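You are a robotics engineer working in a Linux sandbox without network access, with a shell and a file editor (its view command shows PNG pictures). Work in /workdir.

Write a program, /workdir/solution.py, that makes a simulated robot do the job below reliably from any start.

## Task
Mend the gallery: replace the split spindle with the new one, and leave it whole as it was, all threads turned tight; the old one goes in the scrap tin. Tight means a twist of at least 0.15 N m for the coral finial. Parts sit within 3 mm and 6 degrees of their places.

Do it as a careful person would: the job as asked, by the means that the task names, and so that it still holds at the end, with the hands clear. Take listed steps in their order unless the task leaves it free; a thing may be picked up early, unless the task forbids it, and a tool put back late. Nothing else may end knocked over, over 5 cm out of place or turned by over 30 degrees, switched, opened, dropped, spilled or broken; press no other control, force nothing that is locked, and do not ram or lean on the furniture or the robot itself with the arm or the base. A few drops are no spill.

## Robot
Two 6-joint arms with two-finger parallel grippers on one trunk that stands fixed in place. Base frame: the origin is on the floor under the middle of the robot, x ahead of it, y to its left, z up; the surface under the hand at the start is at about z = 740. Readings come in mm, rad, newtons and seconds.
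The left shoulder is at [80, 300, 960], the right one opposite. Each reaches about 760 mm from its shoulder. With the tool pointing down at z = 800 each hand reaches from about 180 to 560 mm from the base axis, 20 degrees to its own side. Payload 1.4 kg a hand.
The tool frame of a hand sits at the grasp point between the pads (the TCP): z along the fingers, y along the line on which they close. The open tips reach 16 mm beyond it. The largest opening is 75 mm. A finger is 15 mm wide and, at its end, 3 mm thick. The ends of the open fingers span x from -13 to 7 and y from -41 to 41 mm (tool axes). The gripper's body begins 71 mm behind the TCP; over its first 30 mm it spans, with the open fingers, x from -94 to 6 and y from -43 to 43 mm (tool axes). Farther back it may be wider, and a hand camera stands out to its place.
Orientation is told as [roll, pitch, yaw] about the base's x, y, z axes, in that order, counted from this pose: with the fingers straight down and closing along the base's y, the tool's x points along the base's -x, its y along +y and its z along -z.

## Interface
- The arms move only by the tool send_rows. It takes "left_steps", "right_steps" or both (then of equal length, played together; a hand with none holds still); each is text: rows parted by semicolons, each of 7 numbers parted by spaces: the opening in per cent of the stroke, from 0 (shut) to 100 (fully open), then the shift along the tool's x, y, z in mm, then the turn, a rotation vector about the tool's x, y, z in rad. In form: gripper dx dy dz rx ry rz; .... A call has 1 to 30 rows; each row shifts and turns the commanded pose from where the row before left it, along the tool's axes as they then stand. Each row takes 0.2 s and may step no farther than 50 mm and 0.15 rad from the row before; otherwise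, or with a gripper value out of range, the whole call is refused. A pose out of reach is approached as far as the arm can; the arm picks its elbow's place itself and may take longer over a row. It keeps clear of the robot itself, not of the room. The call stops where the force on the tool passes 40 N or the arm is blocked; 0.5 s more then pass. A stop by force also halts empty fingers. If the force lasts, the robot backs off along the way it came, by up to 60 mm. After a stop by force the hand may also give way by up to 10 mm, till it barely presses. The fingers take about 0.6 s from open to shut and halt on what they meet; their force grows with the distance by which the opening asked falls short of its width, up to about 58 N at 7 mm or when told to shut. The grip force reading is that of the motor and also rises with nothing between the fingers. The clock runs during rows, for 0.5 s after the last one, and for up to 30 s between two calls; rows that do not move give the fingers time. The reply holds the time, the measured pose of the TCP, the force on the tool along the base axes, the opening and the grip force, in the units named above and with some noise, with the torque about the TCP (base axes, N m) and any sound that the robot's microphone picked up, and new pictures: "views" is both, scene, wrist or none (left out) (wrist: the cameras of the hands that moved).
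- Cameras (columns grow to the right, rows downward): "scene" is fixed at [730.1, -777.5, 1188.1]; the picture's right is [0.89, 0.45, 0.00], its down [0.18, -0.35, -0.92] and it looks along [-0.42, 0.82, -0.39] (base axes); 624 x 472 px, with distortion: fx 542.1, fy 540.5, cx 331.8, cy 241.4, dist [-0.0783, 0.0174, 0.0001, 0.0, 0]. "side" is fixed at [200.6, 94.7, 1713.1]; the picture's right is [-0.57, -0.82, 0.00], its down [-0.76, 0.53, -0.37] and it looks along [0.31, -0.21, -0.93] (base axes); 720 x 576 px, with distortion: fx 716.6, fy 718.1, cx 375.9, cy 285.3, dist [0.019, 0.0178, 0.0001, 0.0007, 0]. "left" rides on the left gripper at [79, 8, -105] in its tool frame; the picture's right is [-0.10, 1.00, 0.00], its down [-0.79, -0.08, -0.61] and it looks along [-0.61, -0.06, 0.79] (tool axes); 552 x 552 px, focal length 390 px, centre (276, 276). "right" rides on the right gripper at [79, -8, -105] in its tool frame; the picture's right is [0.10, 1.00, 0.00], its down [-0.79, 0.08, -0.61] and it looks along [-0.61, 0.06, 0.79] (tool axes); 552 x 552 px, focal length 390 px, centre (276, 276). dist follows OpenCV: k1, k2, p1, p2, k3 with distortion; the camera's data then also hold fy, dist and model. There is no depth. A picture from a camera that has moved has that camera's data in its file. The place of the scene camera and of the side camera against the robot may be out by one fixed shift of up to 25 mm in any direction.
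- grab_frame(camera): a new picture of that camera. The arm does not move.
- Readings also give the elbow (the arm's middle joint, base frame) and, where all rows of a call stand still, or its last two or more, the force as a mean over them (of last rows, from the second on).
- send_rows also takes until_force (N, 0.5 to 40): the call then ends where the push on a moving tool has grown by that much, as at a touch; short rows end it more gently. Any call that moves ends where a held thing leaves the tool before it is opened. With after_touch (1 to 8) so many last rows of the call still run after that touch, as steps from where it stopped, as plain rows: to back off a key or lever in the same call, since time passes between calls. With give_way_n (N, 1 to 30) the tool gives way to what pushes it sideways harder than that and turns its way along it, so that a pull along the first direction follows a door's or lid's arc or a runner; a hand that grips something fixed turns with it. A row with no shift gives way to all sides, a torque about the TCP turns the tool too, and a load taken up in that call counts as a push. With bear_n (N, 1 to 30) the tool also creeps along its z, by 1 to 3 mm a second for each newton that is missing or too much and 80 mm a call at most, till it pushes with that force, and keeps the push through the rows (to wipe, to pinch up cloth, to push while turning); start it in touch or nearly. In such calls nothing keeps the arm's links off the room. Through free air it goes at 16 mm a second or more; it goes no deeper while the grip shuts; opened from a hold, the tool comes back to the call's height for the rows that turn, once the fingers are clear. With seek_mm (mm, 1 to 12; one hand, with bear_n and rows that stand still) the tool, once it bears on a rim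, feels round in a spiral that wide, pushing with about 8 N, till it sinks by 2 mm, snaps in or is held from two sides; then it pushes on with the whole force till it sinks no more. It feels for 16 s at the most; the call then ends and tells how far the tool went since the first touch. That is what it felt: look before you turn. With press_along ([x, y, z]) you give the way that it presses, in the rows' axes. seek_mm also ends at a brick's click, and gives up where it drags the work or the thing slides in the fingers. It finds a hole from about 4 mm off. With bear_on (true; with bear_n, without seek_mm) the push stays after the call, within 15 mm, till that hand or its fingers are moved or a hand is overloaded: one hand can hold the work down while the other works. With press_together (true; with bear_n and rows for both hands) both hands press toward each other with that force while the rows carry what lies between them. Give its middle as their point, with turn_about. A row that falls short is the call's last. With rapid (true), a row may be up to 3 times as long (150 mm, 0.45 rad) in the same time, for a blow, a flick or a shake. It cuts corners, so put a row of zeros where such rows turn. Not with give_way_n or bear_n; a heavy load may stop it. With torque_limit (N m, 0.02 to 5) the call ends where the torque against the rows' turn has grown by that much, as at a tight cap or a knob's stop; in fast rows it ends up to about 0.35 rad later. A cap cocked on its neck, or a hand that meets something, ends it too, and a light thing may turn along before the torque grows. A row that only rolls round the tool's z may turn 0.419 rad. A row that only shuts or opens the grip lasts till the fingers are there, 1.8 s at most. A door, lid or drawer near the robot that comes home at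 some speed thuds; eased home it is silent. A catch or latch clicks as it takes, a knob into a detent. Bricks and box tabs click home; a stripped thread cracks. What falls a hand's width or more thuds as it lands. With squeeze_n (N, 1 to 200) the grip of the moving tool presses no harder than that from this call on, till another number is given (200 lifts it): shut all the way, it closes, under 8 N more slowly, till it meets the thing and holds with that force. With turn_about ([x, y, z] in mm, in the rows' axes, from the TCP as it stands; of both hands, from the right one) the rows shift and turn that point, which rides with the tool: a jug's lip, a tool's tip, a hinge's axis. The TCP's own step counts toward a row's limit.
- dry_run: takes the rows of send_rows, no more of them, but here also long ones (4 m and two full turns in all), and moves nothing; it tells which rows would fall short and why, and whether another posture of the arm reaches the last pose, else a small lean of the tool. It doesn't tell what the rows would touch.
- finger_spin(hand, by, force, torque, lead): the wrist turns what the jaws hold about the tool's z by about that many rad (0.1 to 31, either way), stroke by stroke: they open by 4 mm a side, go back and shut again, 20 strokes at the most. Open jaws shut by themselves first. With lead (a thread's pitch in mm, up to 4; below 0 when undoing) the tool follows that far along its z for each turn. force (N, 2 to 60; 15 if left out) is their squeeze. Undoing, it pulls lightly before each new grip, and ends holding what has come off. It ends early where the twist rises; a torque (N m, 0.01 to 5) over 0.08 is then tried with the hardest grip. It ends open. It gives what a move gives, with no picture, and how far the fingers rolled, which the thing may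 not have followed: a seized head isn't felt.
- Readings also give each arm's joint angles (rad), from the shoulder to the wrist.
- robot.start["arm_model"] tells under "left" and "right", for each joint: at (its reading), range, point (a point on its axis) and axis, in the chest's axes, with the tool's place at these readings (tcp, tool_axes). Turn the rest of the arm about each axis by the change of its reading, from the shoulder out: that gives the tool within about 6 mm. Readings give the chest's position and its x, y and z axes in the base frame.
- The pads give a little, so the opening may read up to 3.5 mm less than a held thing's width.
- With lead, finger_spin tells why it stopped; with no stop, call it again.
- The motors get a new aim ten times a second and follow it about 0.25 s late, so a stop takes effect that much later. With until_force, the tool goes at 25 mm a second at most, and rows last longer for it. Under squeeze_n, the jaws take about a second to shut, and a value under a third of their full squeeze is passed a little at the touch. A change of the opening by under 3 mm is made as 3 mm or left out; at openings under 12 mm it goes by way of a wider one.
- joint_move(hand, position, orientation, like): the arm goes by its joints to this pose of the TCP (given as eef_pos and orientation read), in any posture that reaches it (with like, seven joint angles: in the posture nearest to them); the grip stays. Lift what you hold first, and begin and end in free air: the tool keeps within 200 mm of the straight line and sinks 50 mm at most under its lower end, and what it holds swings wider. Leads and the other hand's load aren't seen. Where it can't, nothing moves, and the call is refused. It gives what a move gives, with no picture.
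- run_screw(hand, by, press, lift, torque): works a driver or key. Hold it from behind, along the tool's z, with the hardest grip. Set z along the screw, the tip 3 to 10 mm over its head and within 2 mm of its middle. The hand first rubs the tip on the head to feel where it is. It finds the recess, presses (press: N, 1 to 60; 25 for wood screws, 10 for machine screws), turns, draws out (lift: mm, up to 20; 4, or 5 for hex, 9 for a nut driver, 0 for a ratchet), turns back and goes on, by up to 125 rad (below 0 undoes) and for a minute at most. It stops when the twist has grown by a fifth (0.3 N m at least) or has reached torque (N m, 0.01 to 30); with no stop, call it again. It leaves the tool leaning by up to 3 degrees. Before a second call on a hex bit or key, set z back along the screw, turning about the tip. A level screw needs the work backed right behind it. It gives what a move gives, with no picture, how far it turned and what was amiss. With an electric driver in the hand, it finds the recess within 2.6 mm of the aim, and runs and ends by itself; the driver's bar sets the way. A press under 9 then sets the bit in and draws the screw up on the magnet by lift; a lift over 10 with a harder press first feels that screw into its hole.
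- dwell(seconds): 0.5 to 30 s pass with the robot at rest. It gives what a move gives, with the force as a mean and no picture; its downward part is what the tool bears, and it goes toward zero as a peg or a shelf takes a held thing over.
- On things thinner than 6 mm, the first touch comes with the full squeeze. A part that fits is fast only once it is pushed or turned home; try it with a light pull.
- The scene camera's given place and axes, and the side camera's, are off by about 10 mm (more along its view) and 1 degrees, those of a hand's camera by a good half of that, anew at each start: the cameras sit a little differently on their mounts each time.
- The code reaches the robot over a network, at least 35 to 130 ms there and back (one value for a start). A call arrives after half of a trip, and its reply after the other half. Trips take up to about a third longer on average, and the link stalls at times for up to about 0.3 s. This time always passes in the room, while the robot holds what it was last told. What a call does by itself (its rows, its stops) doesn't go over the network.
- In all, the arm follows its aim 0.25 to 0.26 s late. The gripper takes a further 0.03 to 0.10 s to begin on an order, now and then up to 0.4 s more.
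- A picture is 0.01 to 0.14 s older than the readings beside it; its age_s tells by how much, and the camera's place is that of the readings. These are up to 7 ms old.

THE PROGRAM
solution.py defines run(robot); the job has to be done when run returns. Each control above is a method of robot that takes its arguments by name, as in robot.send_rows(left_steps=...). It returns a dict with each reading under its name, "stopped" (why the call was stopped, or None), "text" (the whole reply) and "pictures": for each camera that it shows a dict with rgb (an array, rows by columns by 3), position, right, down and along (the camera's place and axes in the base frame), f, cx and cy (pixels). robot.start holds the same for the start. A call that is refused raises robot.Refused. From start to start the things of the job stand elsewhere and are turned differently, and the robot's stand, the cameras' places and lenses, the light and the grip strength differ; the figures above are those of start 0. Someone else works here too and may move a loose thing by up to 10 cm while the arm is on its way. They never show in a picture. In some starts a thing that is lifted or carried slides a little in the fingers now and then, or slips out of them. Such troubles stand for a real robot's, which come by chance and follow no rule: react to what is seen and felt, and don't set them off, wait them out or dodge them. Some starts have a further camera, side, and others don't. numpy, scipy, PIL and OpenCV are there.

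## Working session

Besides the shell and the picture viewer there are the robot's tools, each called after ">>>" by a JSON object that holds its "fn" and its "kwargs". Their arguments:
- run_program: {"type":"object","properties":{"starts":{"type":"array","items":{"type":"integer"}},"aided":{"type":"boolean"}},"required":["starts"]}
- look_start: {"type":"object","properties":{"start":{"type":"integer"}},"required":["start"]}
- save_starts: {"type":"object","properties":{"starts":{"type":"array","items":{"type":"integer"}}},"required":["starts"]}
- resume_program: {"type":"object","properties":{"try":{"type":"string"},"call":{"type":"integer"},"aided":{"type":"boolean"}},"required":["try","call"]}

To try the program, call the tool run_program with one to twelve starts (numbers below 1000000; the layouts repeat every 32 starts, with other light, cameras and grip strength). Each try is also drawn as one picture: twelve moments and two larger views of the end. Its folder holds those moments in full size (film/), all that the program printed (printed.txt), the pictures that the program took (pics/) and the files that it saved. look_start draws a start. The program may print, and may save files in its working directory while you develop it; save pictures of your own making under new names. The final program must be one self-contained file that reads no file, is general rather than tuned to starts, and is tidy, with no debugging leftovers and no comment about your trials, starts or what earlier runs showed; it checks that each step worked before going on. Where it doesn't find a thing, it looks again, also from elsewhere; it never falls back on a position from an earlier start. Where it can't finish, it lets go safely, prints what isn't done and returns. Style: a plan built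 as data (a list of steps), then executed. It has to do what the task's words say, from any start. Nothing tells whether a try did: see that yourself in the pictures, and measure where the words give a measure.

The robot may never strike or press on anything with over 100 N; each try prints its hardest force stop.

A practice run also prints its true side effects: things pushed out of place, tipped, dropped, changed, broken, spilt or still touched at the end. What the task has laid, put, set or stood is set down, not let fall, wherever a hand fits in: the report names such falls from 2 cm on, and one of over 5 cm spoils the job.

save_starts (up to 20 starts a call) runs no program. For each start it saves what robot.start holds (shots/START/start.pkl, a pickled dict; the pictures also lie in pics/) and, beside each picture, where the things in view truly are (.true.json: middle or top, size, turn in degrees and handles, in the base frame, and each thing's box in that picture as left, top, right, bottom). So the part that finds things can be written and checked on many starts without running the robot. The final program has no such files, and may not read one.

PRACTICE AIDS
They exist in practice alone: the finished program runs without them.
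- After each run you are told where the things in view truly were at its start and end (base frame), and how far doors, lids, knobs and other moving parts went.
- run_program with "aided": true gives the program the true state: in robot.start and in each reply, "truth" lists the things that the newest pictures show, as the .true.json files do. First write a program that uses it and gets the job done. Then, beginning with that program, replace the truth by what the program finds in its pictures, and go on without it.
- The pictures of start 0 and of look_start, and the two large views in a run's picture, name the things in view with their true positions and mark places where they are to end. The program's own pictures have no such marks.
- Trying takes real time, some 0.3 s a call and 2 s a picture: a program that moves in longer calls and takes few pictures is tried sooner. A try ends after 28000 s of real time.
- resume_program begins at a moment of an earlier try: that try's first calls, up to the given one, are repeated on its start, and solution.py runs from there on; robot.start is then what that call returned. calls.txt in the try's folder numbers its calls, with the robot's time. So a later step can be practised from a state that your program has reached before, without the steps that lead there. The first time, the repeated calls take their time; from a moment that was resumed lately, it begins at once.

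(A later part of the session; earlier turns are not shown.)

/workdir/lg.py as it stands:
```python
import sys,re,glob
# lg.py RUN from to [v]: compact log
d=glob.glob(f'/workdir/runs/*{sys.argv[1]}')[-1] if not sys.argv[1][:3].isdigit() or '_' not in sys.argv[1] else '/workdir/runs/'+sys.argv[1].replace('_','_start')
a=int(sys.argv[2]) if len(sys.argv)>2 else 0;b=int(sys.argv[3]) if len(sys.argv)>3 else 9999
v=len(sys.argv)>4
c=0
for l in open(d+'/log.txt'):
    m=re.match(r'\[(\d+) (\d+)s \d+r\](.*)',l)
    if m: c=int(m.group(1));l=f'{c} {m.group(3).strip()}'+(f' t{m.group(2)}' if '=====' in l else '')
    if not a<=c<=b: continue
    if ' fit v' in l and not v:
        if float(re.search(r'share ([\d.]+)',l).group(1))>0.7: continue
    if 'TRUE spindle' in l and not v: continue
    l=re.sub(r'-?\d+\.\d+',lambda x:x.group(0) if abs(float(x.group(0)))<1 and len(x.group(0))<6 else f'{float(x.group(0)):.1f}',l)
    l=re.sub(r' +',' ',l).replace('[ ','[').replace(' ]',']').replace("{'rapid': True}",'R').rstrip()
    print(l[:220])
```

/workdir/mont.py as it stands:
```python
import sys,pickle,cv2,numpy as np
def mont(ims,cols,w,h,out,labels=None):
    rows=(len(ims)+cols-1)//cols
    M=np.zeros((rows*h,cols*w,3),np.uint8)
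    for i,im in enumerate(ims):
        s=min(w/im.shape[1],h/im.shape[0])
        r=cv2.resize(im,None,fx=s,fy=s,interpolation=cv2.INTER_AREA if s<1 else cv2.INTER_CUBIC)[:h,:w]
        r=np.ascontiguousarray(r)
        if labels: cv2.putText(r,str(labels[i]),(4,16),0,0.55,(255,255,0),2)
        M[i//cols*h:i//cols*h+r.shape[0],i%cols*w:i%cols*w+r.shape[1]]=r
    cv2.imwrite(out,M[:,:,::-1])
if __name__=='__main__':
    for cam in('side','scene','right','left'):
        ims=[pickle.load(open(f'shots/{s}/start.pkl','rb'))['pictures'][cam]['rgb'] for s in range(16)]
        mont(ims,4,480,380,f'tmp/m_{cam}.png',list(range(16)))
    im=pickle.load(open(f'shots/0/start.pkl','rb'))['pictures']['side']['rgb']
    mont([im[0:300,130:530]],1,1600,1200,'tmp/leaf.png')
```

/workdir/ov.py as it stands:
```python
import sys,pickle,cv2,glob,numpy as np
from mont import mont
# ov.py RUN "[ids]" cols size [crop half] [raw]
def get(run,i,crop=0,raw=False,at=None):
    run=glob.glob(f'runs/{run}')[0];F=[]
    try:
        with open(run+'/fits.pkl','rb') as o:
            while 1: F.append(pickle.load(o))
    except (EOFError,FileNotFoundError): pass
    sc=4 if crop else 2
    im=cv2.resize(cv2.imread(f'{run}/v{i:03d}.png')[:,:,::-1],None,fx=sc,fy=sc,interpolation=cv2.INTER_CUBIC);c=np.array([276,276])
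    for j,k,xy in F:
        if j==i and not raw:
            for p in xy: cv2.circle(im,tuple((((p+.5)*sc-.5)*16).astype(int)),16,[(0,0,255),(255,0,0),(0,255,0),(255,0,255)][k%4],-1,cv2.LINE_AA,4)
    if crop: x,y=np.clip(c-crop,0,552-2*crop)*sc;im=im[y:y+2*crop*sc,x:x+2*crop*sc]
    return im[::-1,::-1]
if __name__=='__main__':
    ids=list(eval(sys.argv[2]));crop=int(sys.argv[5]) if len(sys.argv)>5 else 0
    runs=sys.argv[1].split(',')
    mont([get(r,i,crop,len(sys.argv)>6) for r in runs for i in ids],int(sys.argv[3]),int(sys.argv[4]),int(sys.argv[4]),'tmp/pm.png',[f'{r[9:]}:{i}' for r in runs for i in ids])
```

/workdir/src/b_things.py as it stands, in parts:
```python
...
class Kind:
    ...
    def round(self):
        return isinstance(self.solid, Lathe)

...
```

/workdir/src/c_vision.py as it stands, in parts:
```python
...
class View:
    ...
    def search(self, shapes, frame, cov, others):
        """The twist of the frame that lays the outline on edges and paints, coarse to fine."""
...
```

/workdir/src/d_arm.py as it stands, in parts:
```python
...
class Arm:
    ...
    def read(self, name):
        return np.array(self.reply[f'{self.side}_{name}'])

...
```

```bash
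cd /workdir; python3 ov.py 017_start196 "[145,148,160,169]" 2 600; cat src/c_vision.py
```

```text
# ---------------------------------------------------------------- seeing

# For each paint, the middle and the width of log(red / green) and log(blue / green).
PAINTS = {
    'teal': ((-0.65, 0.05), (0.28, 0.17)), 'wood': ((0.16, -0.31), (0.1, 0.15)),
    'oak': ((0.38, -0.55), (0.13, 0.22)), 'coral': ((0.56, -0.3), (0.17, 0.17)),
    'brass': ((0.25, -0.8), (0.15, 0.35)), 'cream': ((0.03, -0.17), (0.09, 0.1)),
    'brown': ((0.3, -0.45), (0.15, 0.2)), 'steel': ((0, 0), (0.1, 0.12)),
    'dark': ((0.2, -0.3), (0.5, 0.5)), 'hand': ((0.02, -0.03), (0.2, 0.2)),
}
DARKER_THAN = {'dark': 110, 'hand': 130}
GAZE = unit(np.array([0, -0.33, 1]))    # the middle of what the hand leaves free of a picture
SEEN = 0.42    # a thing counts as seen where this share of its outline lies on edges


def sample(image, xy):
    grid = xy.reshape(-1, xy.shape[-2], 2).astype(np.float32)
    values = cv2.remap(image, grid, None, cv2.INTER_LINEAR, borderMode=cv2.BORDER_REPLICATE)
    return values.reshape(xy.shape[:-1] + image.shape[2:])


class Fit:
    """A pose in the camera's frame, and how well the picture's edges bear it out."""

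    def __init__(self, pose, offset=None, weight=None, matched=()):
        self.pose, self.offset, self.weight = pose, offset, weight
        self.count = len(matched)
        self.share = np.sum(matched) / (self.count + 2)
        self.sure = self.share > 0.55 and self.count >= 30


class View:
    """A picture of a hand camera. Its poses and points are in the camera's frame."""

    def __init__(self, picture):
        self.rgb, self.focal = picture['rgb'], picture['f']
        axes = Rotation.from_matrix(np.c_[picture['right'], picture['down'], picture['along']])
        self.place = twist(np.r_[picture['position'], axes.as_rotvec()])
        self.centre = np.array([picture['cx'], picture['cy']]) - 0.5
        smooth = cv2.GaussianBlur(self.rgb.astype(np.float32), (0, 0), 0.6)
        self.image = smooth @ np.float32([[0.3, 0.59, 0.11], [0.6, -0.6, 0], [-0.3, -0.3, 0.6]]).T
        logs = np.log(cv2.GaussianBlur(smooth, (0, 0), 0.8) + 6)
        self.hue = logs[..., [0, 2]] - logs[..., 1:2]
        gx, gy = cv2.Sobel(self.image, -1, 1, 0) / 8, cv2.Sobel(self.image, -1, 0, 1) / 8
        xx, yy, xy = (gx * gx).sum(2), (gy * gy).sum(2), (gx * gy).sum(2)
        self.maps = {('edge', 0): np.dstack([xx - yy, 2 * xy]) / (xx + yy + 30)[..., None]}

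    def map(self, name, blur=0):
        """How much each pixel looks like a paint; for 'edge', the doubled direction of edges."""
        if (name, blur) not in self.maps:
            if blur:
                found = cv2.GaussianBlur(self.map(name), (0, 0), blur)
            else:
                middle, width = np.float32(PAINTS[name])
                found = 1 / (1 + ((((self.hue - middle) / width) ** 2).sum(2) / 2) ** 2)
                if name in DARKER_THAN:
                    found *= np.clip((DARKER_THAN[name] - self.image[..., 0]) / 50, 0, 1)
            self.maps[name, blur] = found
        return self.maps[name, blur]

    def pixels(self, points):
        return points[..., :2] / np.maximum(points[..., 2:], 1e-3) * self.focal + self.centre

    def rays(self, xy):
        return unit(np.c_[(xy - self.centre) / self.focal, np.ones(len(xy))])

    def shows(self, points):
        return (points[..., 2] > 20) & (abs(self.pixels(points) - self.centre) < self.centre - 5).all(-1)

    def outline(self, shapes, pose, others, pitch=3):
        """Points on the outline of the shapes that neither they nor the others hide."""
        rows, owner = [], []
        for index, (solid, own) in enumerate(shapes):
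            eye = inv(pose @ own)[:3, 3]
            away = max(norm(eye - (solid.low + solid.high) / 2), 100)
            found = solid.outline(eye, pitch * away / self.focal)
            rows.append(np.c_[carry(own, found[:, :3]), found[:, 3:6] @ own[:3, :3].T,
                              found[:, 6:9] @ own[:3, :3].T, found[:, 9]])
            owner += [index] * len(found)
        rows = np.vstack(rows)
        shown = self.shows(carry(pose, rows[:, :3]))
        rows, owner = rows[shown], np.array(owner, int)[shown]
        points, away = rows[:, :3], norm(carry(pose, rows[:, :3]), axis=1)
        xy = self.pixels(carry(pose, points))
        along = unit(self.pixels(carry(pose, points + 0.1 * rows[:, 3:6])) - xy)
        outward = self.pixels(carry(pose, points + 0.1 * rows[:, 6:9])) - xy
        normal = np.c_[along[:, 1], -along[:, 0]]
        normal[(outward * normal).sum(1) < 0] *= -1
        everything = moved(pose, shapes) + others
        inner_depth, inner = cast(everything, self.rays(xy - 1.5 * normal))
        outer_depth, outer = cast(everything, self.rays(xy + 3 * normal))
        paints = np.array([solid.paint for solid, _ in everything] + ['none'])
        seen = (inner == owner) & (inner_depth > away * 0.96 - 4) & (outer_depth > away * 0.94)
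        seen &= (outer != owner) | (rows[:, 9] > 0) | (outer_depth > away + 8)
        seen &= (paints[owner] != 'hand') | (paints[outer] != 'hand')
        return points[seen], normal[seen], paints[owner[seen]], paints[outer[seen]]

    def flow(self, frame, points):
        """How the pixels of points, given in the frame, move with a twist of that frame."""
        seen = carry(frame, points)
        slope = np.zeros((len(seen), 2, 3))
        slope[:, 0, 0] = slope[:, 1, 1] = self.focal / seen[:, 2]
        slope[:, :, 2] = -self.focal * seen[:, :2] / seen[:, 2:] ** 2
        slope = slope @ frame[:3, :3]
        return np.concatenate([slope, np.cross(points[:, None, :], slope)], 2)

    def support(self, xy, normal, paint, behind, blur):
        """For each row of outline pixels: how well it lies on edges, with the right paint inside."""
        xy = np.float32(xy)
        doubled = np.float32(np.c_[normal[:, 0] ** 2 - normal[:, 1] ** 2, 2 * normal.prod(1)])
        score = (sample(self.map('edge', blur), xy) * doubled).sum(2) * blur ** 0.5
        for name in set(paint):
            own, painted = paint == name, self.map(name, blur / 2)
            across = np.float32(normal[own] * (1.5 + blur / 2))
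            score[:, own] += sample(painted, xy[:, own] - across)
            score[:, own] -= sample(painted, xy[:, own] + across) * (behind[own] != name)
        return score

    def scan(self, shapes, poses):
        """How well the picture bears out the shapes in each of many poses that are turned alike."""
        points, *sides = self.outline(shapes, poses[np.argmax(unit(poses[:, :3, 3]) @ GAZE)], [], 4)
        if not len(points):
            return np.zeros(len(poses))
        seen = carry(poses, points)
        return (self.support(self.pixels(seen), *sides, 3) * self.shows(seen)).mean(1)

    def search(self, shapes, frame, cov, others):
        """The twist of the frame that lays the outline on edges and paints, coarse to fine."""
        random = np.random.default_rng(0)
        outline = self.outline(shapes, frame, others)
        if len(outline[0]) < 8:
            return np.zeros(6)
        some = random.permutation(len(outline[0]))[:300]
        points, *sides = (column[some] for column in outline)
        root = np.linalg.cholesky(cov)
        flow = (self.flow(frame, points) @ root).reshape(-1, 2, 6)
        power, modes = np.linalg.eigh(np.einsum('nij,nik->jk', flow, flow) / len(flow))
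        reach = np.sqrt(np.maximum(power, 1e-9))
        best, step, tries = np.zeros((1, 6)), np.full(6, 1.2), 1500
        for blur in (8, 4, 4, 2, 2, 1, 1):
            if blur > max(1, reach.max() / 2):
                continue
            offspring = best[random.integers(len(best), size=tries)]
            best = np.vstack([best, offspring + random.normal(size=(tries, 6)) * step @ modes.T])
            xy = (best @ flow.reshape(-1, 6).T).reshape(len(best), -1, 2) + self.pixels(carry(frame, points))
            best = best[np.argsort(0.004 * (best ** 2).sum(1) - self.support(xy, *sides, blur).mean(1))[:25]]
            step, tries = np.minimum(0.7, blur / 2 / reach), 600
        return root @ best[0]

    def nearest_edges(self, xy, normal, reach):
        """Where the picture has an edge along each normal, and how clear it is (0 to 1)."""
        steps = np.arange(-reach - 1, reach + 1.01, 0.5)
        lines = xy[:, None] + normal[:, None] * steps[:, None]
        along = np.c_[normal[:, 1], -normal[:, 0]][:, None]
        section = sum(sample(self.image, lines + side * along) for side in (-1, 0, 1)) / 3
        slope = norm(section[:, 2:] - section[:, :-2], axis=2)
        slope = cv2.GaussianBlur(slope, (5, 1), 1.0, borderType=cv2.BORDER_REPLICATE)
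        a, b, c, steps = slope[:, :-2], slope[:, 1:-1], slope[:, 2:], steps[2:-2]
        peaks = np.where((b > a) & (b >= c), b * np.exp(-1.5 * (steps / reach) ** 2), 0)
        best = np.arange(len(xy)), peaks.argmax(1)
        a, b, c, found = a[best], b[best], c[best], peaks[best] > 0
        offset = steps[best[1]] + found * 0.25 * (a - c) / np.minimum(a - 2 * b + c, -1e-6)
        return xy + normal * offset[:, None], found * b * b / (b * b + 25)

    def refine(self, shapes, frame, cov, others, pitch, offset):
        """Draw the outline onto the edges next to it."""
        prior = inv(cov)
        for reach, slack in ((4, 2.0), (3, 1.2), (2.5, 0.8)):
            pose = frame @ twist(offset)
            if reach >= 3:
                points, normal, _, _ = self.outline(shapes, pose, others, pitch)
            if len(points) < 8:
                return Fit(frame)
            edges, clear = self.nearest_edges(self.pixels(carry(pose, points)), normal, reach)
            for _ in range(4):
                placed = carry(twist(offset), points)
                miss = ((edges - self.pixels(carry(frame, placed))) * normal).sum(1)
                slope = np.einsum('ni,nij->nj', normal, self.flow(frame, placed))
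                trust = clear / (1 + (miss / slack) ** 2) ** 2
                weight = slope.T * trust @ slope
                offset = offset + np.linalg.solve(weight + prior, slope.T @ (trust * miss) - prior @ offset)
        return Fit(frame @ twist(offset), offset, weight, (abs(miss) < 1) & (clear > 0.3))

    def fit(self, shapes, frame, cov, others, pitch=3, breadth=1.0):
        """Fit shapes that ride on a frame whose pose is known to within the covariance."""
        near = self.refine(shapes, frame, cov, others, pitch, np.zeros(6))
        if near.share > 0.82:
            return near
        offset = self.search(shapes, frame, cov * breadth ** 2, others)
        return max(near, self.refine(shapes, frame, cov, others, pitch, offset), key=lambda fit: fit.share)
```

View /workdir/tmp/pm.png

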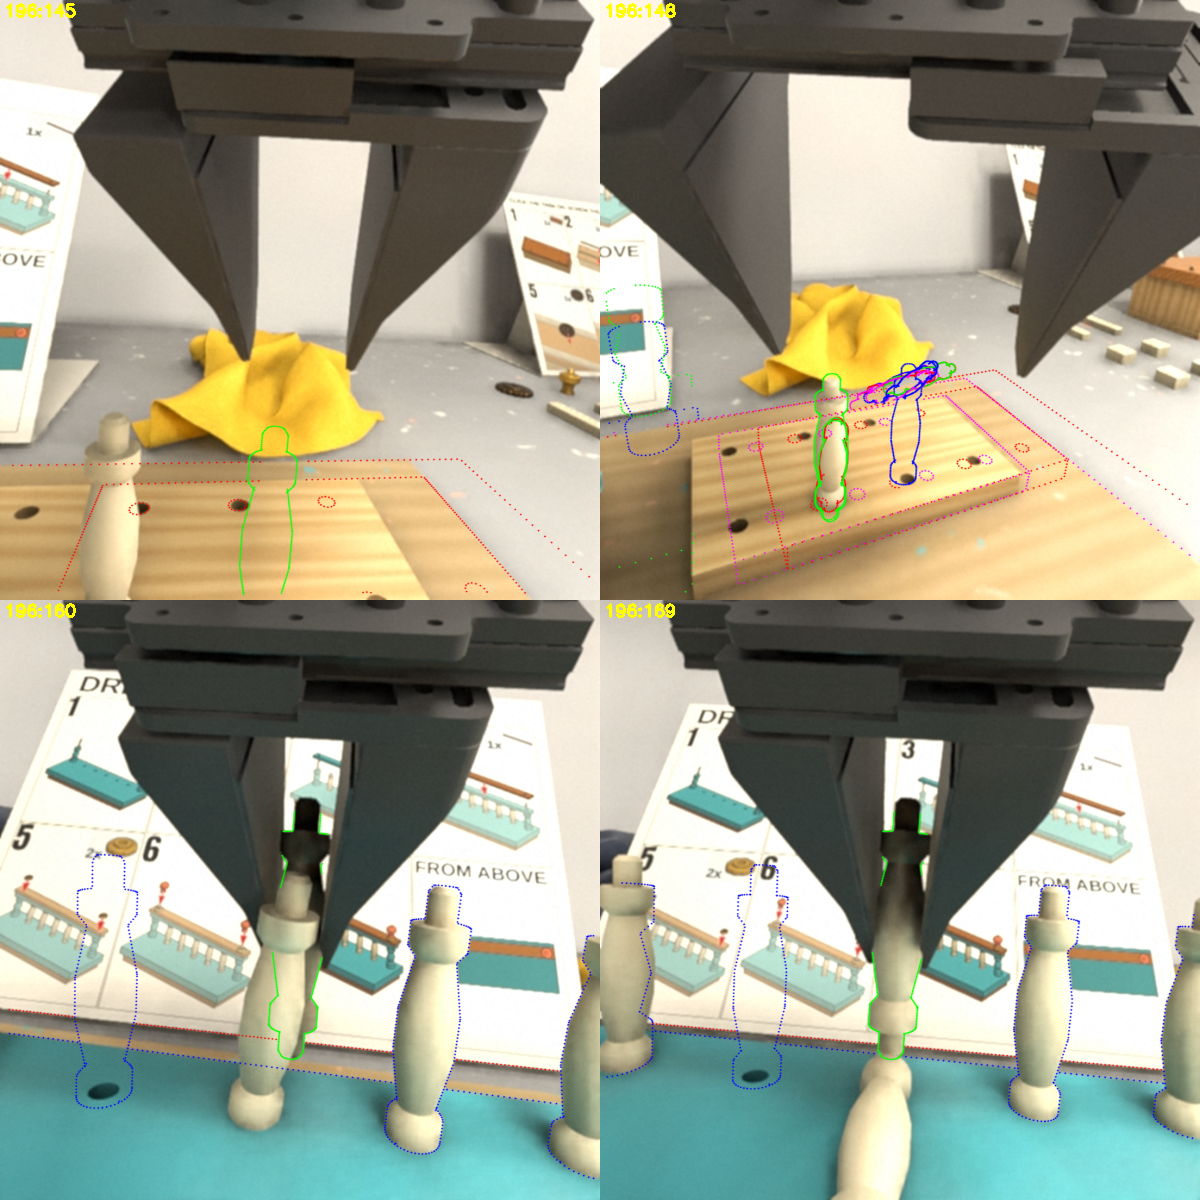

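```bash
cd /workdir; python3 lg.py 017_196 0 40 v | grep -v "moving\|TRUE" | head -40 | cut -c1-150;  python3 lg.py 017_196 0 348 | grep "^[0-9]* r " | awk '{print $1,$3}' | tr '\n' ';' | cut -c1-900
```

```text
0 fit v1 hand 4 share 0.81 n 650 off [0.6 -5.1 -5.0 -0.07 -0.25 0.]
0 fit v1 hand 4 share 0.85 n 581 off [0.01 -0.02 -0. -0.01 -0. -0.01]
0 fit v2 hand 4 share 0.83 n 595 off [-2.4 -3.1 -1.1 -0.8 0.07 -0.78]
0 fit v2 hand 4 share 0.85 n 565 off [-0.05 -0.05 0. -0.02 0.02 -0.]
0 ===== 0 find_gallery [] real 1 t0
1 r find_gallery<attempt 20 pad [268.6 -368.9 1049.7] err [-1.4 1.1 -0.26] F [0.9 -1. 0.5] [-0.01 0.03 0.] op 75.0 0.1
2 l find_gallery<attempt 20 pad [268.8 368.6 1049.6] err [-1.2 -1.4 -0.36] F [-0.8 0.4 -0.2] [0. 0.01 0.02] op 75.0 0.0
3 fit v3 teal 18 share 0.84 n 384 off [-6.8 -34.0 5.7 -5.3 0.67 1.6]
3 fit v3 wood 11 share 0.97 n 370 off [-1.0 -0.56 -3.1 0.01 0.19 -0.05]
4 l travel<find_gallery 19 pad [-43.7 -79.9 257.9] err [1.6 0.34 -0.07] F [-0.6 0.4 -0.3] [0.01 0. 0.01] op 75.0 0.0
5 fit v4 teal 18 share 0.90 n 811 off [8.2 -9.1 -7.9 2.8 -0.34 -0.93]
5 fit v4 wood 11 share 0.91 n 157 off [0.18 -0.58 -0.19 0.01 0.15 0.05]
6 l travel<use 19 pad [-275.1 38.4 297.8] err [-0.41 -1.6 0.21] F [0.4 -1.6 0.2] [-0.02 0. 0.] op 75.0 0.0
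12 fit v7 teal 18 share 0.81 n 439 off [-9.3 121.3 15.8 7.8 0.56 6.2]
12 fit v7 wood 11 share 0.66 n 450 off [11.6 -6.1 3.5 -1.1 -0.78 -0.14]
13 r travel<find_gallery 19 pad [49.6 -222.9 256.7] err [-1.0 -0.08 -1.2] F [-0.5 -1.1 -0.3] [0. 0. 0.05] op 75.0 0.0
16 fit v9 teal 18 share 0.74 n 582 off [-2.9 -6.6 -21.4 0.66 -3.4 1.1]
16 fit v9 wood 11 share 0.37 n 408 off [0.44 -0.85 0.5 -0.07 -0.23 0.16]
16 ===== 1 find_split_spindle [] real 47 t33
17 r travel<use 19 pad [222.6 -475.9 309.2] err [-0.55 -1.1 -0.8] F [-0.5 0.8 -0.3] [-0.08 0.01 0.02] op 75.0 0.0
18 l travel<views_of 18 pad [-51.1 -55.9 164.4] err [0.44 0.08 -1.8] F [-0.1 0.1 -0.6] [-0.01 0.02 0.] op 75.0 0.0
19 fit v10 teal 18 share 0.92 n 850 off [-0.18 -1.2 -1.1 0.04 0.02 -0.14]
19 fit v10 wood 11 share 0.91 n 167 off [0.16 -0.27 -0.19 -0.09 0.04 -0.08]
19 hue [0.05 0.31 0.04 0.02 0.01]
19 ===== 2 find_new_spindle [] real 58 t42
20 l travel<views_of 13 pad [106.4 -92.6 235.3] err [0.85 -0.01 -0.58] F [1.9 -1. -0.2] [0.05 0.02 0.02] op 75.0 0.1
21 fit v11 teal 18 share 0.88 n 280 off [-0.75 0.31 0.88 0.3 -0.13 -0.03]
21 fit v11 wood 11 share 0.96 n 328 off [-0. 0.29 -0.07 0.12 0.01 0.06]
21 fit v11 cream 1 share 0.35 n 156 off [2.9 1.2 0.16 0.38 -0.13 -0.]
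21 fit v11 cream 1 share 0.90 n 144 off [0.22 -0.02 -0.15 0.15 -0.46 0.]
21 fit v11 cream 1 share 0.30 n 133 off [-4.3 8.7 -0.02 0.6 0.21 -0.]
21 fit v11 cream 1 share 0.19 n 124 off [3.5 1.2 0.31 0.04 -0.22 -0.]
21 fit v11 cream 1 share 0.32 n 60 off [-8.5 3.8 -0.32 -0.17 -0.48 -0.]
21 fit v11 cream 1 share 0.26 n 135 off [2.6 1.2 0.15 0.33 -0.22 0.]
21 fit v11 cream 1 share 0.23 n 129 off [3.2 -1.8 0.13 -0.02 -0.13 -0.]
21 ===== 3 unscrew ['right finial', [(-135, -75, 40), (-85, -75, 40), (-200, -72, 0), (-200, -140, 0), (-265, -140, 0), (135, -75, 40), (85, -75, 40),
21 turning left 40.0 -44.3 75.7
22 l travel<come_to 12 pad [140.2 -0.5 184.9] err [0.19 -0.49 -1.1] F [-0.3 0.4 1.2] [0.01 0.01 0.01] op 39.0 0.0
23 fit v12 teal 17 share 0.78 n 132 off [-0.36 2.2 1.4 -0.36 -0.08 -0.03]
23 fit v12 wood 11 share 0.97 n 196 off [0.28 0.29 0.16 0.28 -0.13 -0.]
1 find_gallery<attempt;13 travel<find_gallery;17 travel<use;348 travel<take;
```

```bash
cd /workdir; python3 ov.py 017_start196 "[7,9]" 2 650; ls dev | tr '\n' ' '; ls runs | tr '\n' ' '
```

```text
__pycache__ burst.py dry.py ed.py errs.py exp1.py exp2.py fric.py fric2.py full.py geo.py kin.py mock.py model.py plot.py probe.py rect.py t1.py t10.py t11.py t12.py t13.py t14.py t15.py t16.py t17.py t18.py t19.py t2.py t20.py t3.py t4.py t5.py t6.py t7.py t8.py t9.py vis.py wrap.py 003_start3 004_start3 004_start35 005_start12 005_start3 006_start0 006_start1 006_start23 006_start3 007_start0 008_start3 009_start3 010_start100 010_start103 010_start104 010_start96 010_start97 010_start99 011_start128 011_start145 011_start150 012_start128 012_start145 012_start150 013_start128 014_start100 014_start132 014_start96 014_start97 014_start99 015_start100 016_start100 016_start132 016_start164 016_start97 017_start192 017_start193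 017_start194 017_start195 017_start196 017_start199 017_start205 017_start215 018_start192 019_start192 
```

View /workdir/tmp/pm.png

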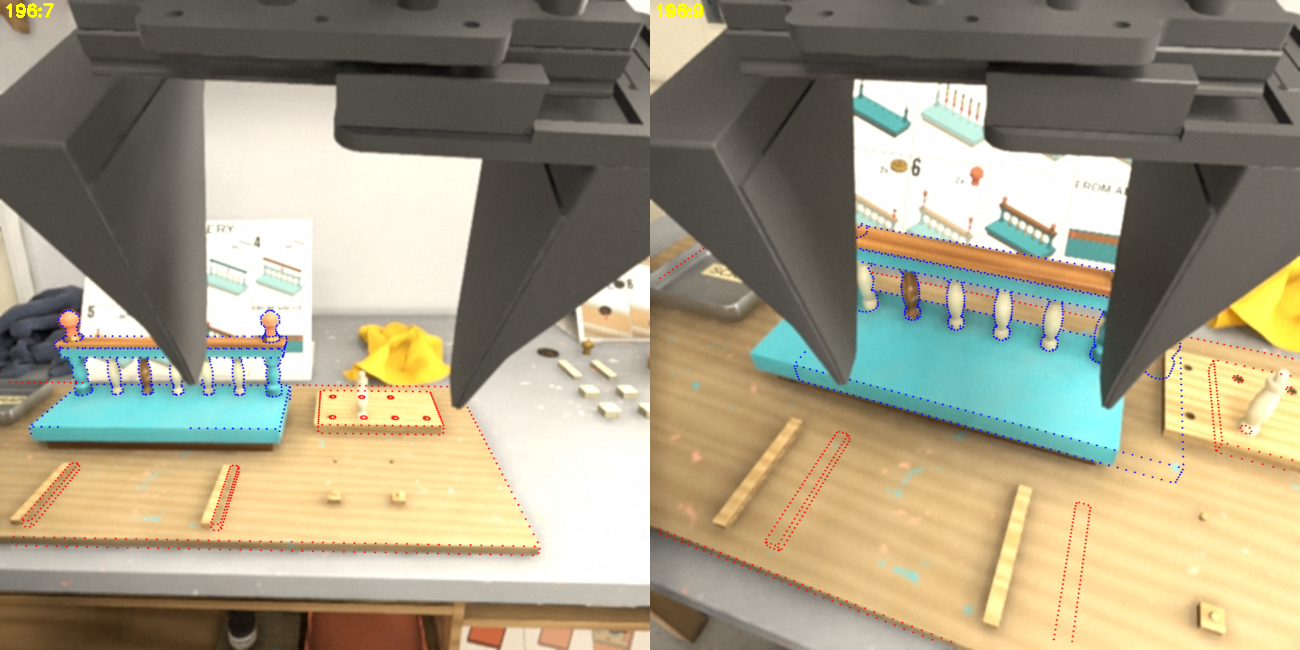

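```bash
cd /workdir; grep -l "left the tool" runs/*/log.txt; for r in 199 193; do n=$(grep -m1 "left the tool" runs/017_start$r/log.txt | sed 's/^\[\([0-9]*\).*/\1/'); python3 lg.py 017_$r $((n-6)) $((n+22)) | grep -v "moving\|fit v" | cut -c1-160 | head -24; done
```

```text
runs/010_start96/log.txt
runs/010_start99/log.txt
runs/017_start193/log.txt
runs/017_start194/log.txt
runs/017_start199/log.txt
641 confirm right finial [-81.6 -80.5 40.8 -0.13 0.41 119.4]
642 r take<fetch 1 pad [-81.0 -81.2 60.8] err [2.2 -2.1 -6.0] F [-0.3 -1.2 0.7] [-0.03 -0.01 -0.01] op 23.6 30.7 {'squeeze_n': 200}
643 r take<fetch 7 pad [-79.4 -81.8 84.5] err [2.1 -1.4 -2.8] F [0.4 0.3 0.6] [0. -0.03 -0.02] op 23.6 30.1
644 TRUE coral finial [-80. -83. 80.] tilt 0 yaw 4.0
644 load right finial [-79.2 -81.7 64.5 -0.47 -0.04 119.4] lean 0.4
645 !! send_rows stopped in row 11 (right hand): the held thing left the tool; the commanded pose is now the measured one ['stopped in row 11 (right hand): the 
645 TROUBLE stopped in row 11 (right hand): the held thing left the tool; the commanded pose is now the measured one ['attempt', 'screw_on', 'bring', 'travel', 
647 r recover<attempt 1 pad [-29.7 -28.2 200.6] err [-0.41 -0.41 -0.41] F [0.1 -0.3 0.6] [0.02 0. -0.01] op 36.6 0.1 {'squeeze_n': 200}
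649 r travel<views_of 18 pad [-17.5 -46.9 173.5] err [0.65 0.37 -0.61] F [-1.1 -0.5 -0.1] [0.02 0. 0.04] op 74.7 0.0
650 TRUE coral finial [-67. -14. 53.] tilt 90 yaw 41.0
650 spot right finial [-56.1 -25.5 53.2 -100.3 44.4 96.3] 0.9
650 TROUBLE no hand can move the right finial ['attempt', 'screw_on', 'fetch', 'best_of']
652 r recover<attempt 1 pad [-18.8 -46.4 172.7] err [-0.63 -0.57 0.19] F [-0.9 -1.3 -0.2] [0.02 0. 0.] op 74.7 0.0 {'squeeze_n': 200}
653 TROUBLE no hand can move the right finial ['attempt', 'screw_on', 'fetch', 'best_of']
655 r recover<attempt 1 pad [-18.8 -46.3 172.7] err [-0.64 -0.47 0.19] F [-0.6 0.6 -0.7] [0. -0.05 -0.05] op 74.7 0.0 {'squeeze_n': 200}
656 TROUBLE no hand can move the right finial ['attempt', 'screw_on', 'fetch', 'best_of']
656 GIVE UP
658 r recover<attempt 1 pad [-18.8 -46.3 172.8] err [-0.64 -0.47 0.29] F [-0.6 -0.4 0.8] [0.03 -0.02 0.03] op 74.7 0.0 {'squeeze_n': 200}
660 r travel<use 20 pad [262.8 -134.7 299.9] err [-0.94 -0.19 -2.0] F [0.5 -1. 0.3] [0. 0.02 -0.02] op 74.7 0.0
660 ===== end real 2469 cpu 104 t1156
430 confirm cap [-5.0 -153.7 3.3 0.38 0.55 0.46]
431 l take<fetch 1 pad [-6.1 -154.7 11.8] err [-1.8 -2.1 2.6] F [-1.2 0.3 1.9] [-0.18 -0.15 -0.06] op 27.3 58.8 {'squeeze_n': 200}
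432 !! send_rows stopped in row 8 (left hand): the held thing left the tool; the commanded pose is now the measured one ['stopped in row 8 (left hand): the held
432 TROUBLE stopped in row 8 (left hand): the held thing left the tool; the commanded pose is now the measured one ['attempt', 'put_on', 'fetch', 'take', 'sd', 
435 l recover<attempt 1 pad [-4.9 -156.6 38.0] err [-0.14 0.14 -0.1] F [0.1 0.3 -0.5] [0. -0.03 0.] op 40.2 0.0 {'squeeze_n': 200}
436 l travel<views_of 19 pad [-25.5 -208.6 197.0] err [-0.72 -0.78 1.7] F [-1. 0.2 -1.3] [0.01 0. 0.] op 75.1 0.1
437 TRUE oak capping strip [-6. -156. 12.] tilt 0 yaw 1.0
437 spot cap [-1.8 -152.6 3.4 0.34 0.39 1.2] 0.7
438 l travel<views_of 9 pad [-21.8 -204.6 194.8] err [-0.19 2.2 -0.52] F [0.2 0.7 -0.1] [-0.05 -0.02 0.] op 75.1 0.2
439 spot cap [-1.8 -152.4 3.2 0.28 0.3 1.1] 0.7
440 l travel<take 19 pad [-3.3 -151.6 32.0] err [-1.5 0.85 -2.1] F [0.1 -1. 1.3] [0. 0.02 0.03] op 42.1 0.1
441 confirm cap [-1.8 -156.4 2.8 0.44 0.15 0.8]
442 l take<fetch 11 pad [-3.4 -156.0 11.8] err [-1.6 0.45 2.0] F [0.1 1.6 3.] [-0.01 0.03 -0.02] op 42.1 0.1
443 confirm cap [-1.8 -156.3 3.0 0.41 0.33 0.87]
444 l take<fetch 10 pad [-0.02 -156.7 11.8] err [1.1 -0.23 2.9] F [0.5 -0.2 3.5] [-0.01 0.1 -0.08] op 42.1 0.1
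447 confirm cap [-1.8 -156.4 3. 0.41 0.25 0.88]
448 l take<fetch 10 pad [-4.1 -156.9 11.7] err [-2.4 -0.12 3.9] F [-0.4 0.5 3.3] [-0.05 0.1 -0.01] op 42.1 0.1
449 confirm cap [-1.8 -156.3 2.9 0.42 0.32 0.87]
450 l take<fetch 10 pad [-1.3 -157.2 12.] err [-0.2 -0.74 5.2] F [-0.6 -0.4 5.3] [0.01 0.11 -0.01] op 42.1 0.1
451 confirm cap [-1.8 -156.1 3.0 0.41 0.22 0.91]
452 l take<fetch 1 pad [-1.2 -158.9 11.9] err [0.08 -2.1 5.1] F [-0.1 -0.5 6.] [0.12 0.01 0.02] op 27.3 58.7 {'squeeze_n': 200}
453 l take<fetch 8 pad [-2.4 -157.4 33.8] err [-0.58 -1.2 -1.3] F [-0.5 0.1 -0.2] [-0.03 0. 0.] op 27.3 58.8
454 TRUE oak capping strip [-7. -158. 34.] tilt 0 yaw 1.0
454 load cap [-3.5 -158.2 24.7 -0.85 4.5 0.76] lean 4.6
```

```bash
cd /workdir; for r in 195 205; do echo == $r; python3 lg.py 017_$r 0 9999 | grep "=====\|dab\|press [0-9]" | cut -c1-70 | awk '/=====/{printf "\n%s %s %s %s %s:", $3,$4,$5,$6,$NF; next} /dab/{printf " d"; next} {printf " p%s(%s)",$3,$5}'; done; echo; python3 lg.py 017_195 0 9999 | grep -v moving | awk '/===== 17/{p=1} p' | grep "tighten\|TRUE coral\|height" | tail -32 | cut -c1-150
```

```text
== 195

0 find_gallery [] real t0:
1 find_split_spindle [] real t30:
2 find_new_spindle [] real t35:
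3 unscrew ['right finial', 40),:
4 take_off ['right collar', 40),:
5 unscrew ['left finial', (:
6 take_off ['left collar', 40),:
7 take_off ['cap', [(0, t388:
8 take_off ['rail', [(0, t431:
9 find_tin [] real t468:
10 scrap ['split spindle'] t475:
11 put_on ['new spindle'] t514: d d p0(-0.2)
12 put_on ['rail'] real t564: d p0(0.1)
13 put_on ['cap'] real t670: d p0(0.8)
14 put_on ['left collar'] t721: d d p0(-0.9)
15 screw_on ['left finial'] t759: d
16 put_on ['right collar'] t1004: d p0(-1.8)
17 screw_on ['right finial'] t1035: d
18 clear_away [] real t1233:
end real 2775 cpu t1237:== 205

0 find_gallery [] real t0:
1 find_split_spindle [] real t32:
2 find_new_spindle [] real t36:
3 unscrew ['right finial', 40),:
4 take_off ['right collar', 40):
5 unscrew ['left finial', 40),:
6 take_off ['left collar', 40),:
7 take_off ['cap', [(0, t454:
8 take_off ['rail', [(0, t491:
9 find_tin [] real t516:
10 scrap ['split spindle'] t526:
11 put_on ['new spindle'] t562: d d d p0(-0.5)
12 put_on ['rail'] real t617: d d d d d d p0(1.9) p3(1.3)
13 put_on ['cap'] real t692: d d p0(0.6)
14 put_on ['left collar'] t753: d d p0(-1.8)
15 screw_on ['left finial'] t812: d
16 put_on ['right collar'] t1019: d d d p0(0.0)
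17 screw_on ['right finial'] t1067: d d
18 clear_away [] real t1238:
end real 2947 cpu t1242:
699 TRUE coral finial [140. 1. 151.] tilt 0 yaw -58.0
699 height [0.12 -0.33 4.2] lean 0.2 miss [-0.03 0.7 -1.4] drift [0.84 -2.7 0.59]
702 TRUE coral finial [140. 1. 150.] tilt 0 yaw 111.0
704 height [0.2 -0.24 3.4] lean 0.1 miss [-0.93 -0.01 -0.18] drift [0.33 -2.9 0.68]
707 TRUE coral finial [140. 1. 150.] tilt 0 yaw -83.0
707 height [0.08 -0.41 2.9] lean 0.1 miss [0.25 -0.53 -0.83] drift [0.47 -2.9 0.63]
710 TRUE coral finial [140. 1. 149.] tilt 0 yaw 86.0
712 height [0.16 -0.28 2.5] lean 0.0 miss [-0.23 -0.44 -1.1] drift [0.55 -2.8 0.63]
715 TRUE coral finial [140. 1. 149.] tilt 0 yaw 254.0
715 height [0.1 -0.32 1.9] lean 0.0 miss [-0.47 -0.42 -0.84] drift [0.53 -2.8 0.63]
718 TRUE coral finial [140. 1. 148.] tilt 0 yaw 63.0
718 height [0.1 -0.3 1.4] lean 0.1 miss [-1.1 -0.54 -0.33] drift [0.45 -2.8 0.66]
721 TRUE coral finial [140. 1. 148.] tilt 0 yaw 232.0
721 height [-0.03 -0.37 0.75] lean 0.1 miss [-0.76 -0.46 -0.17] drift [0.53 -2.8 0.65]
724 TRUE coral finial [140. 1. 147.] tilt 0 yaw 39.0
726 height [-0.04 -0.35 0.18] lean 0.2 miss [-1.1 -0.83 -0.07] drift [0.58 -2.8 0.66]
729 TRUE coral finial [140. 1. 147.] tilt 0 yaw -24.0
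731 height [-0. -0.39 0.16] lean 0.2 miss [-1.2 0.25 -0.33] drift [0.63 -2.7 0.64]
736 height [-0.06 -0.38 0.1] lean 0.2 miss [-0.73 -0.68 -0.37] drift [0.63 -2.8 0.64]
738 r reach<tighten 16 pad [137.8 -0.14 151.9] err [-2.2 -0.14 0.42] F [-0.4 0.4 -0.2] [0.01 0.01 0.01] op 38.7 0.1 R
739 height [-0. -0.36 0.16] lean 0.2 miss [-2.4 0.19 0.09] drift [0.43 -2.7 0.69]
740 r tighten<screw_on 1 pad [138.2 -0.79 151.9] err [-1.3 -0.94 0.4] F [-1.2 -0.7 0.4] [0.17 -0.2 -0.03] op 23.7 39.6 {'squeeze_n': 45}
741 r tighten<screw_on 2 pad [138.0 -0.78 151.9] err [-2.0 -0.74 0.2] F [1.6 0.3 0.3] [-0.05 0.08 0.2] op 23.7 40.6
742 r tighten<screw_on 2 pad [138.0 -0.48 151.9] err [-2.0 -0.43 0.27] F [0.9 0.8 0.2] [0.11 -0.21 0.26] op 23.7 39.8
743 r tighten<screw_on 2 pad [138.3 -0.27 151.8] err [-1.7 -0.22 0.15] F [-0.1 -0.9 -0.7] [0.13 -0.15 0.24] op 23.5 39.4
744 r tighten<screw_on 2 pad [137.6 -0.26 151.9] err [-2.4 -0.24 0.23] F [-0.6 0.3 0.8] [-0.06 0.01 0.2] op 23.4 37.0
745 r tighten<screw_on 2 pad [136.6 -0.54 151.8] err [-3.4 -0.49 0.11] F [-1.9 -0.7 -0.3] [0.04 -0.02 0.39] op 23.2 37.5
746 r tighten<screw_on 2 pad [136.4 -0.52 152.1] err [-3.6 -0.45 0.38] F [3.3 0. 0.1] [0.06 0.27 0.45] op 23.2 37.6
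749 TRUE coral finial [140. 1. 147.] tilt 0 yaw -40.0
754 height [-0.09 0.16 -0.83] lean 0.1 miss [-2.6 -0.72 -0.06] drift [0.73 -2.9 0.84]
758 height [0.28 0.37 -0.93] lean 0.1 miss [-3.1 -0.87 -0.26] drift [0.41 -3.1 0.85]
760 height [0.09 0.16 -0.94] lean 0.1 miss [-2.3 -0.61 -0.8] drift [0.33 -3.1 0.85]
```

```bash
cd /workdir; python3 lg.py 017_193 239 455 v | grep "fit v.* oak\|confirm cap\|spot cap\|load cap" | cut -c1-110 | awk '/fit v/{if(c++>14)next} 1' | head -30
```

```text
243 fit v98 oak 3 share 0.98 n 282 off [0.01 -0.14 -0.58 0.03 -0.13 -0.05]
243 confirm cap [0.02 -0.14 113.4 0.03 -0.12 -0.05]
245 fit v99 oak 3 share 0.99 n 259 off [-0.01 -0.16 -1.0 0.05 0.02 -0.14]
245 confirm cap [-0.01 -0.16 113.0 0.05 0.02 -0.14]
247 fit v100 oak 3 share 0.99 n 259 off [-0.01 -0.25 -0.88 0.06 0.08 -0.13]
247 confirm cap [-0.02 -0.25 113.1 0.06 0.08 -0.13]
249 fit v101 oak 3 share 0.99 n 257 off [-0.01 -0.24 -0.92 0.1 0.01 -0.14]
249 confirm cap [-0.01 -0.23 113.1 0.1 0.01 -0.14]
251 fit v102 oak 3 share 0.99 n 257 off [-0.01 -0.17 -0.89 0.09 0.04 -0.14]
251 confirm cap [-0.01 -0.17 113.1 0.08 0.04 -0.14]
254 fit v103 oak 3 share 0.90 n 195 off [-0. -0.25 -1.6 0. 1.6 0.2]
254 load cap [-0.04 -1.0 156.6 0.2 1.7 -0.17] lean 1.7
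256 fit v104 oak 3 share 0.80 n 206 off [0.33 -0.72 4.1 0.3 0.91 0.17]
256 load cap [-3.5 -153.3 28.5 0.41 1.1 -0.07] lean 1.2
259 fit v105 oak 3 share 0.65 n 298 off [0.03 -2.4 -1.2 0.21 -0.27 0.37]
259 confirm cap [-1.9 -154.1 6.8 0.21 -0.27 0.37]
417 fit v176 oak 3 share 0.79 n 340 off [-2.9 2.3 -0.49 -0.21 0.1 0.06]
417 spot cap [-4.8 -151.8 6.3 0. -0.17 0.43] 0.8
419 fit v177 oak 3 share 0.83 n 338 off [-0.09 -1.9 -1.6 0.29 0.35 -0.1]
419 confirm cap [-4.9 -153.7 4.6 0.29 0.18 0.33]
421 fit v178 oak 3 share 0.88 n 305 off [-0.08 -0.06 -0.82 0.05 0.43 0.04]
421 confirm cap [-5. -153.8 3.8 0.34 0.61 0.37]
423 fit v179 oak 3 share 0.92 n 308 off [-0.01 0.12 -0.08 0. 0.36 -0.02]
423 confirm cap [-5.0 -153.6 3.7 0.34 0.96 0.36]
430 fit v182 oak 3 share 0.89 n 304 off [-0.05 -0.05 -0.41 0.05 -0.41 0.1]
430 confirm cap [-5.0 -153.7 3.3 0.38 0.55 0.46]
437 fit v183 oak 3 share 0.71 n 336 off [3.3 1.1 0.04 -0.04 -0.17 0.72]
437 spot cap [-1.8 -152.6 3.4 0.34 0.39 1.2] 0.7
439 fit v184 oak 3 share 0.74 n 334 off [0.01 0.18 -0.14 -0.06 -0.09 -0.06]
439 spot cap [-1.8 -152.4 3.2 0.28 0.3 1.1] 0.7
```

```bash
cd /workdir; python3 ov.py 017_start193 "[104,105,176,179]" 2 640
```

```text
(no output)
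```

View /workdir/tmp/pm.png

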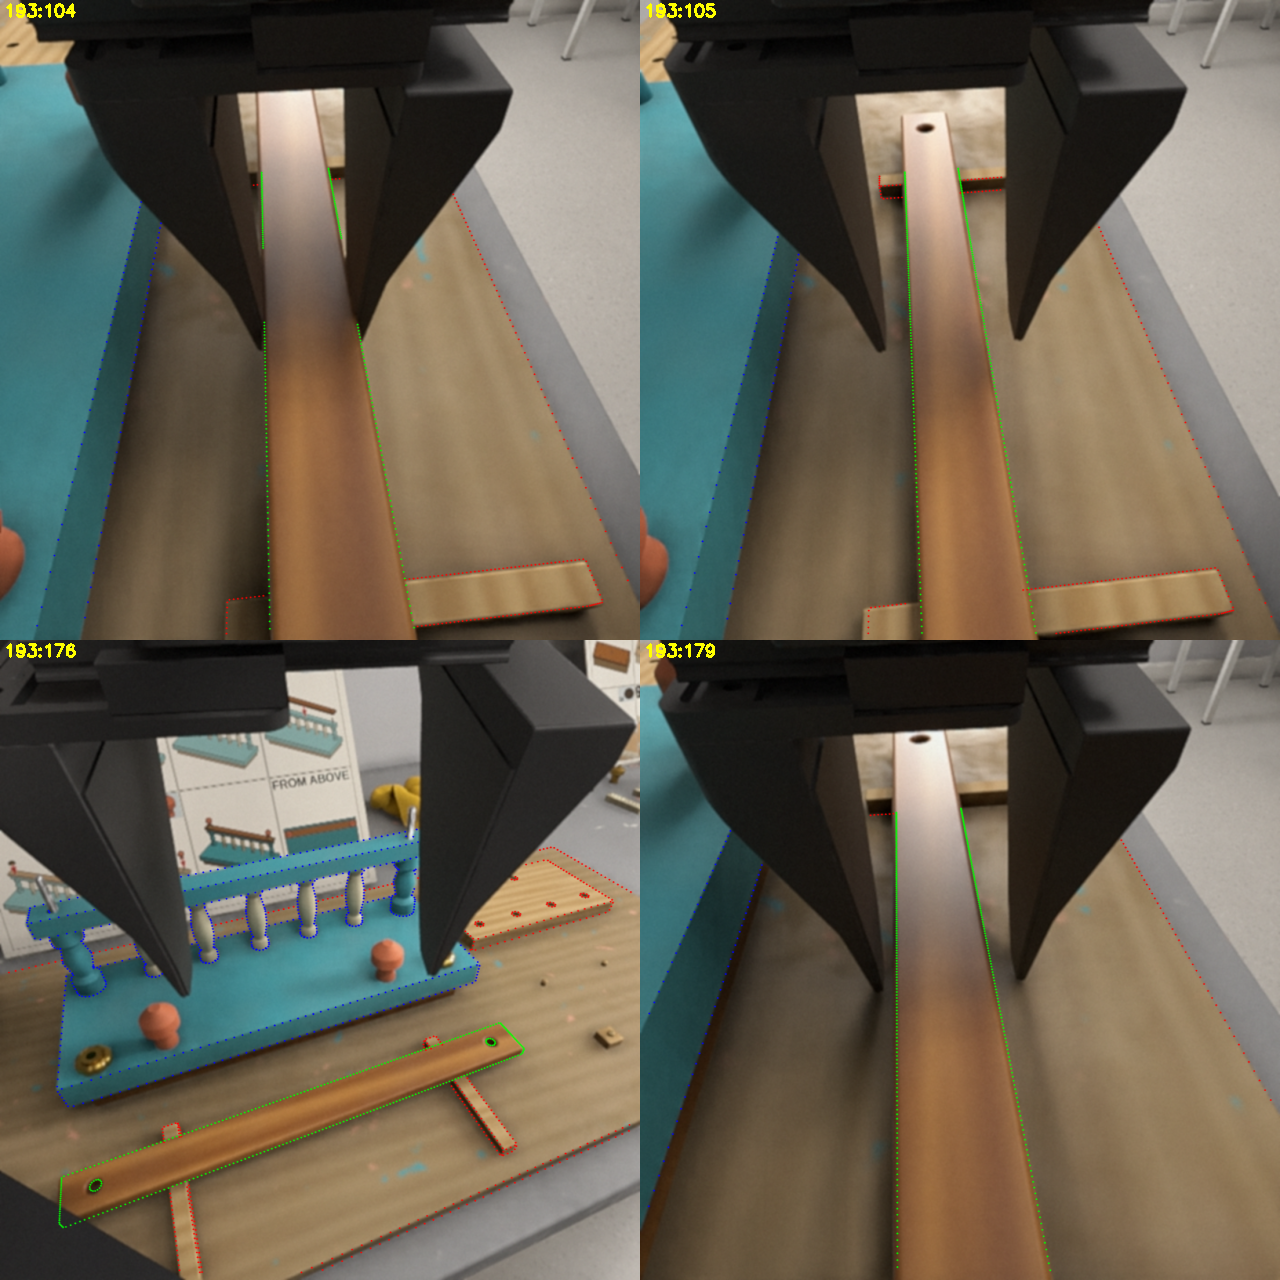

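```bash
cd /workdir; cat > dev/slides.py <<'EOF'
import sys,glob,re,numpy as np
for f in sorted(sum([glob.glob(f'/workdir/runs/{p}_start*/log.txt') for p in sys.argv[1].split(',')],[])):
    L=open(f).read().split('\n');mv=''
    for i,l in enumerate(L):
        if ' pad ' in l: mv=l.split()[4]
        if '  load ' in l and ('finial' in l or 'spindle' in l or 'collar' in l) and 'fit v' in L[i-1]:
            o=np.array(re.search(r'off \[(.*)\]',L[i-1]).group(1).split(),float)
            if np.linalg.norm(o[:3])>2.2 or abs(o[4])>4: print(f.split('/')[3],l.split()[0],mv,' '.join(l.split()[4:6]),re.search(r'v\d+',L[i-1]).group(0),re.search(r'share \S+',L[i-1]).group(0),o.round(1))
EOF
python3 dev/slides.py 010,014,016,017
```

```text
010_start100 [52 unscrew<steps right finial v13 share 0.99 [-11.6  -0.1  -9.6  -1.1  -4.5   0.8]
010_start103 [91 unscrew<steps left finial v25 share 0.88 [ 3.6 -0.1  0.2  0.6 -0.2 -0.3]
010_start104 [42 unscrew<steps right finial v13 share 0.91 [ 1.   0.1  2.4 -0.1 -0.2  0. ]
010_start104 [99 unscrew<steps left finial v25 share 0.92 [-1.   0.   2.   0.2  0.4 -0.2]
010_start96 [105 unscrew<steps left finial v25 share 0.93 [ 3.1  0.  -0.2  0.  -0.1 -0. ]
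010_start96 [167 take<scrap split spindle v46 share 0.83 [-1.6  1.3  0.8  0.1 -2.  -0.3]
010_start97 [49 unscrew<steps right finial v13 share 0.90 [ 2.4  0.   2.8  0.1 -1.3 -0.1]
014_start96 [57 unscrew<run right finial v22 share 0.93 [ 0.5 -0.  -2.3  0.  -0.4  0. ]
014_start99 [88 unscrew<run right finial v36 share 0.92 [-1.3  0.1 -2.8  0.1 -0.8 -0. ]
017_start192 [294 unscrew<attempt left finial v114 share 0.92 [ 2.9 -0.   1.4 -0.1 -0.6  0.1]
017_start192 [336 take<fetch left collar v132 share 0.83 [ 0.8 -0.7 -2.  -0.2  1.4 -0.3]
017_start192 [730 take<fetch left collar v304 share 0.93 [-1.4 -1.   1.8  0.7 -0.4 -0. ]
017_start193 [524 travel<bring left collar v223 share 0.76 [-1.  -0.1  0.9 -0.   5.7  0. ]
017_start194 [80 unscrew<attempt right finial v33 share 0.86 [ 1.4  0.  -2.9 -0.   0.1  0. ]
017_start194 [230 unscrew<attempt left finial v91 share 0.91 [-1.5  0.  -3.1 -0.1 -0.3  0. ]
017_start195 [487 press_home<put_on left collar v202 share 0.56 [-1.4  0.   0.3 -0.3  4.9  0.1]
017_start196 [255 unscrew<attempt left finial v102 share 0.92 [ 2.8 -0.  -1.8 -0.1  0.1 -0. ]
017_start196 [393 travel<bring new spindle v160 share 0.58 [-1.3  0.3  1.9 -0.   3.3  0. ]
017_start196 [443 press_home<put_on new spindle v178 share 0.58 [ 0.8 -0.1 -1.6  0.   4.5  0. ]
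017_start199 [81 unscrew<attempt right finial v33 share 0.93 [ 2.   0.  -3.2  0.6  0.1 -0.3]
017_start199 [592 take<fetch right collar v247 share 0.78 [-0.8 -1.   1.9  1.7 -2.  -0.3]
017_start199 [614 press_home<put_on right collar v256 share 0.73 [-4.7  0.3  1.6 -0.7 15.5  0.2]
017_start205 [512 take<fetch left collar v216 share 0.87 [-2.6 -0.4  0.2 -0.1  0.1  0.2]
017_start215 [63 unscrew<attempt right finial v25 share 0.93 [ 1.6 -0.   2.  -0.  -0.3  0. ]
017_start215 [285 unscrew<attempt left finial v115 share 0.95 [-2.8  0.   2.   0.3 -0.5 -0.1]
```

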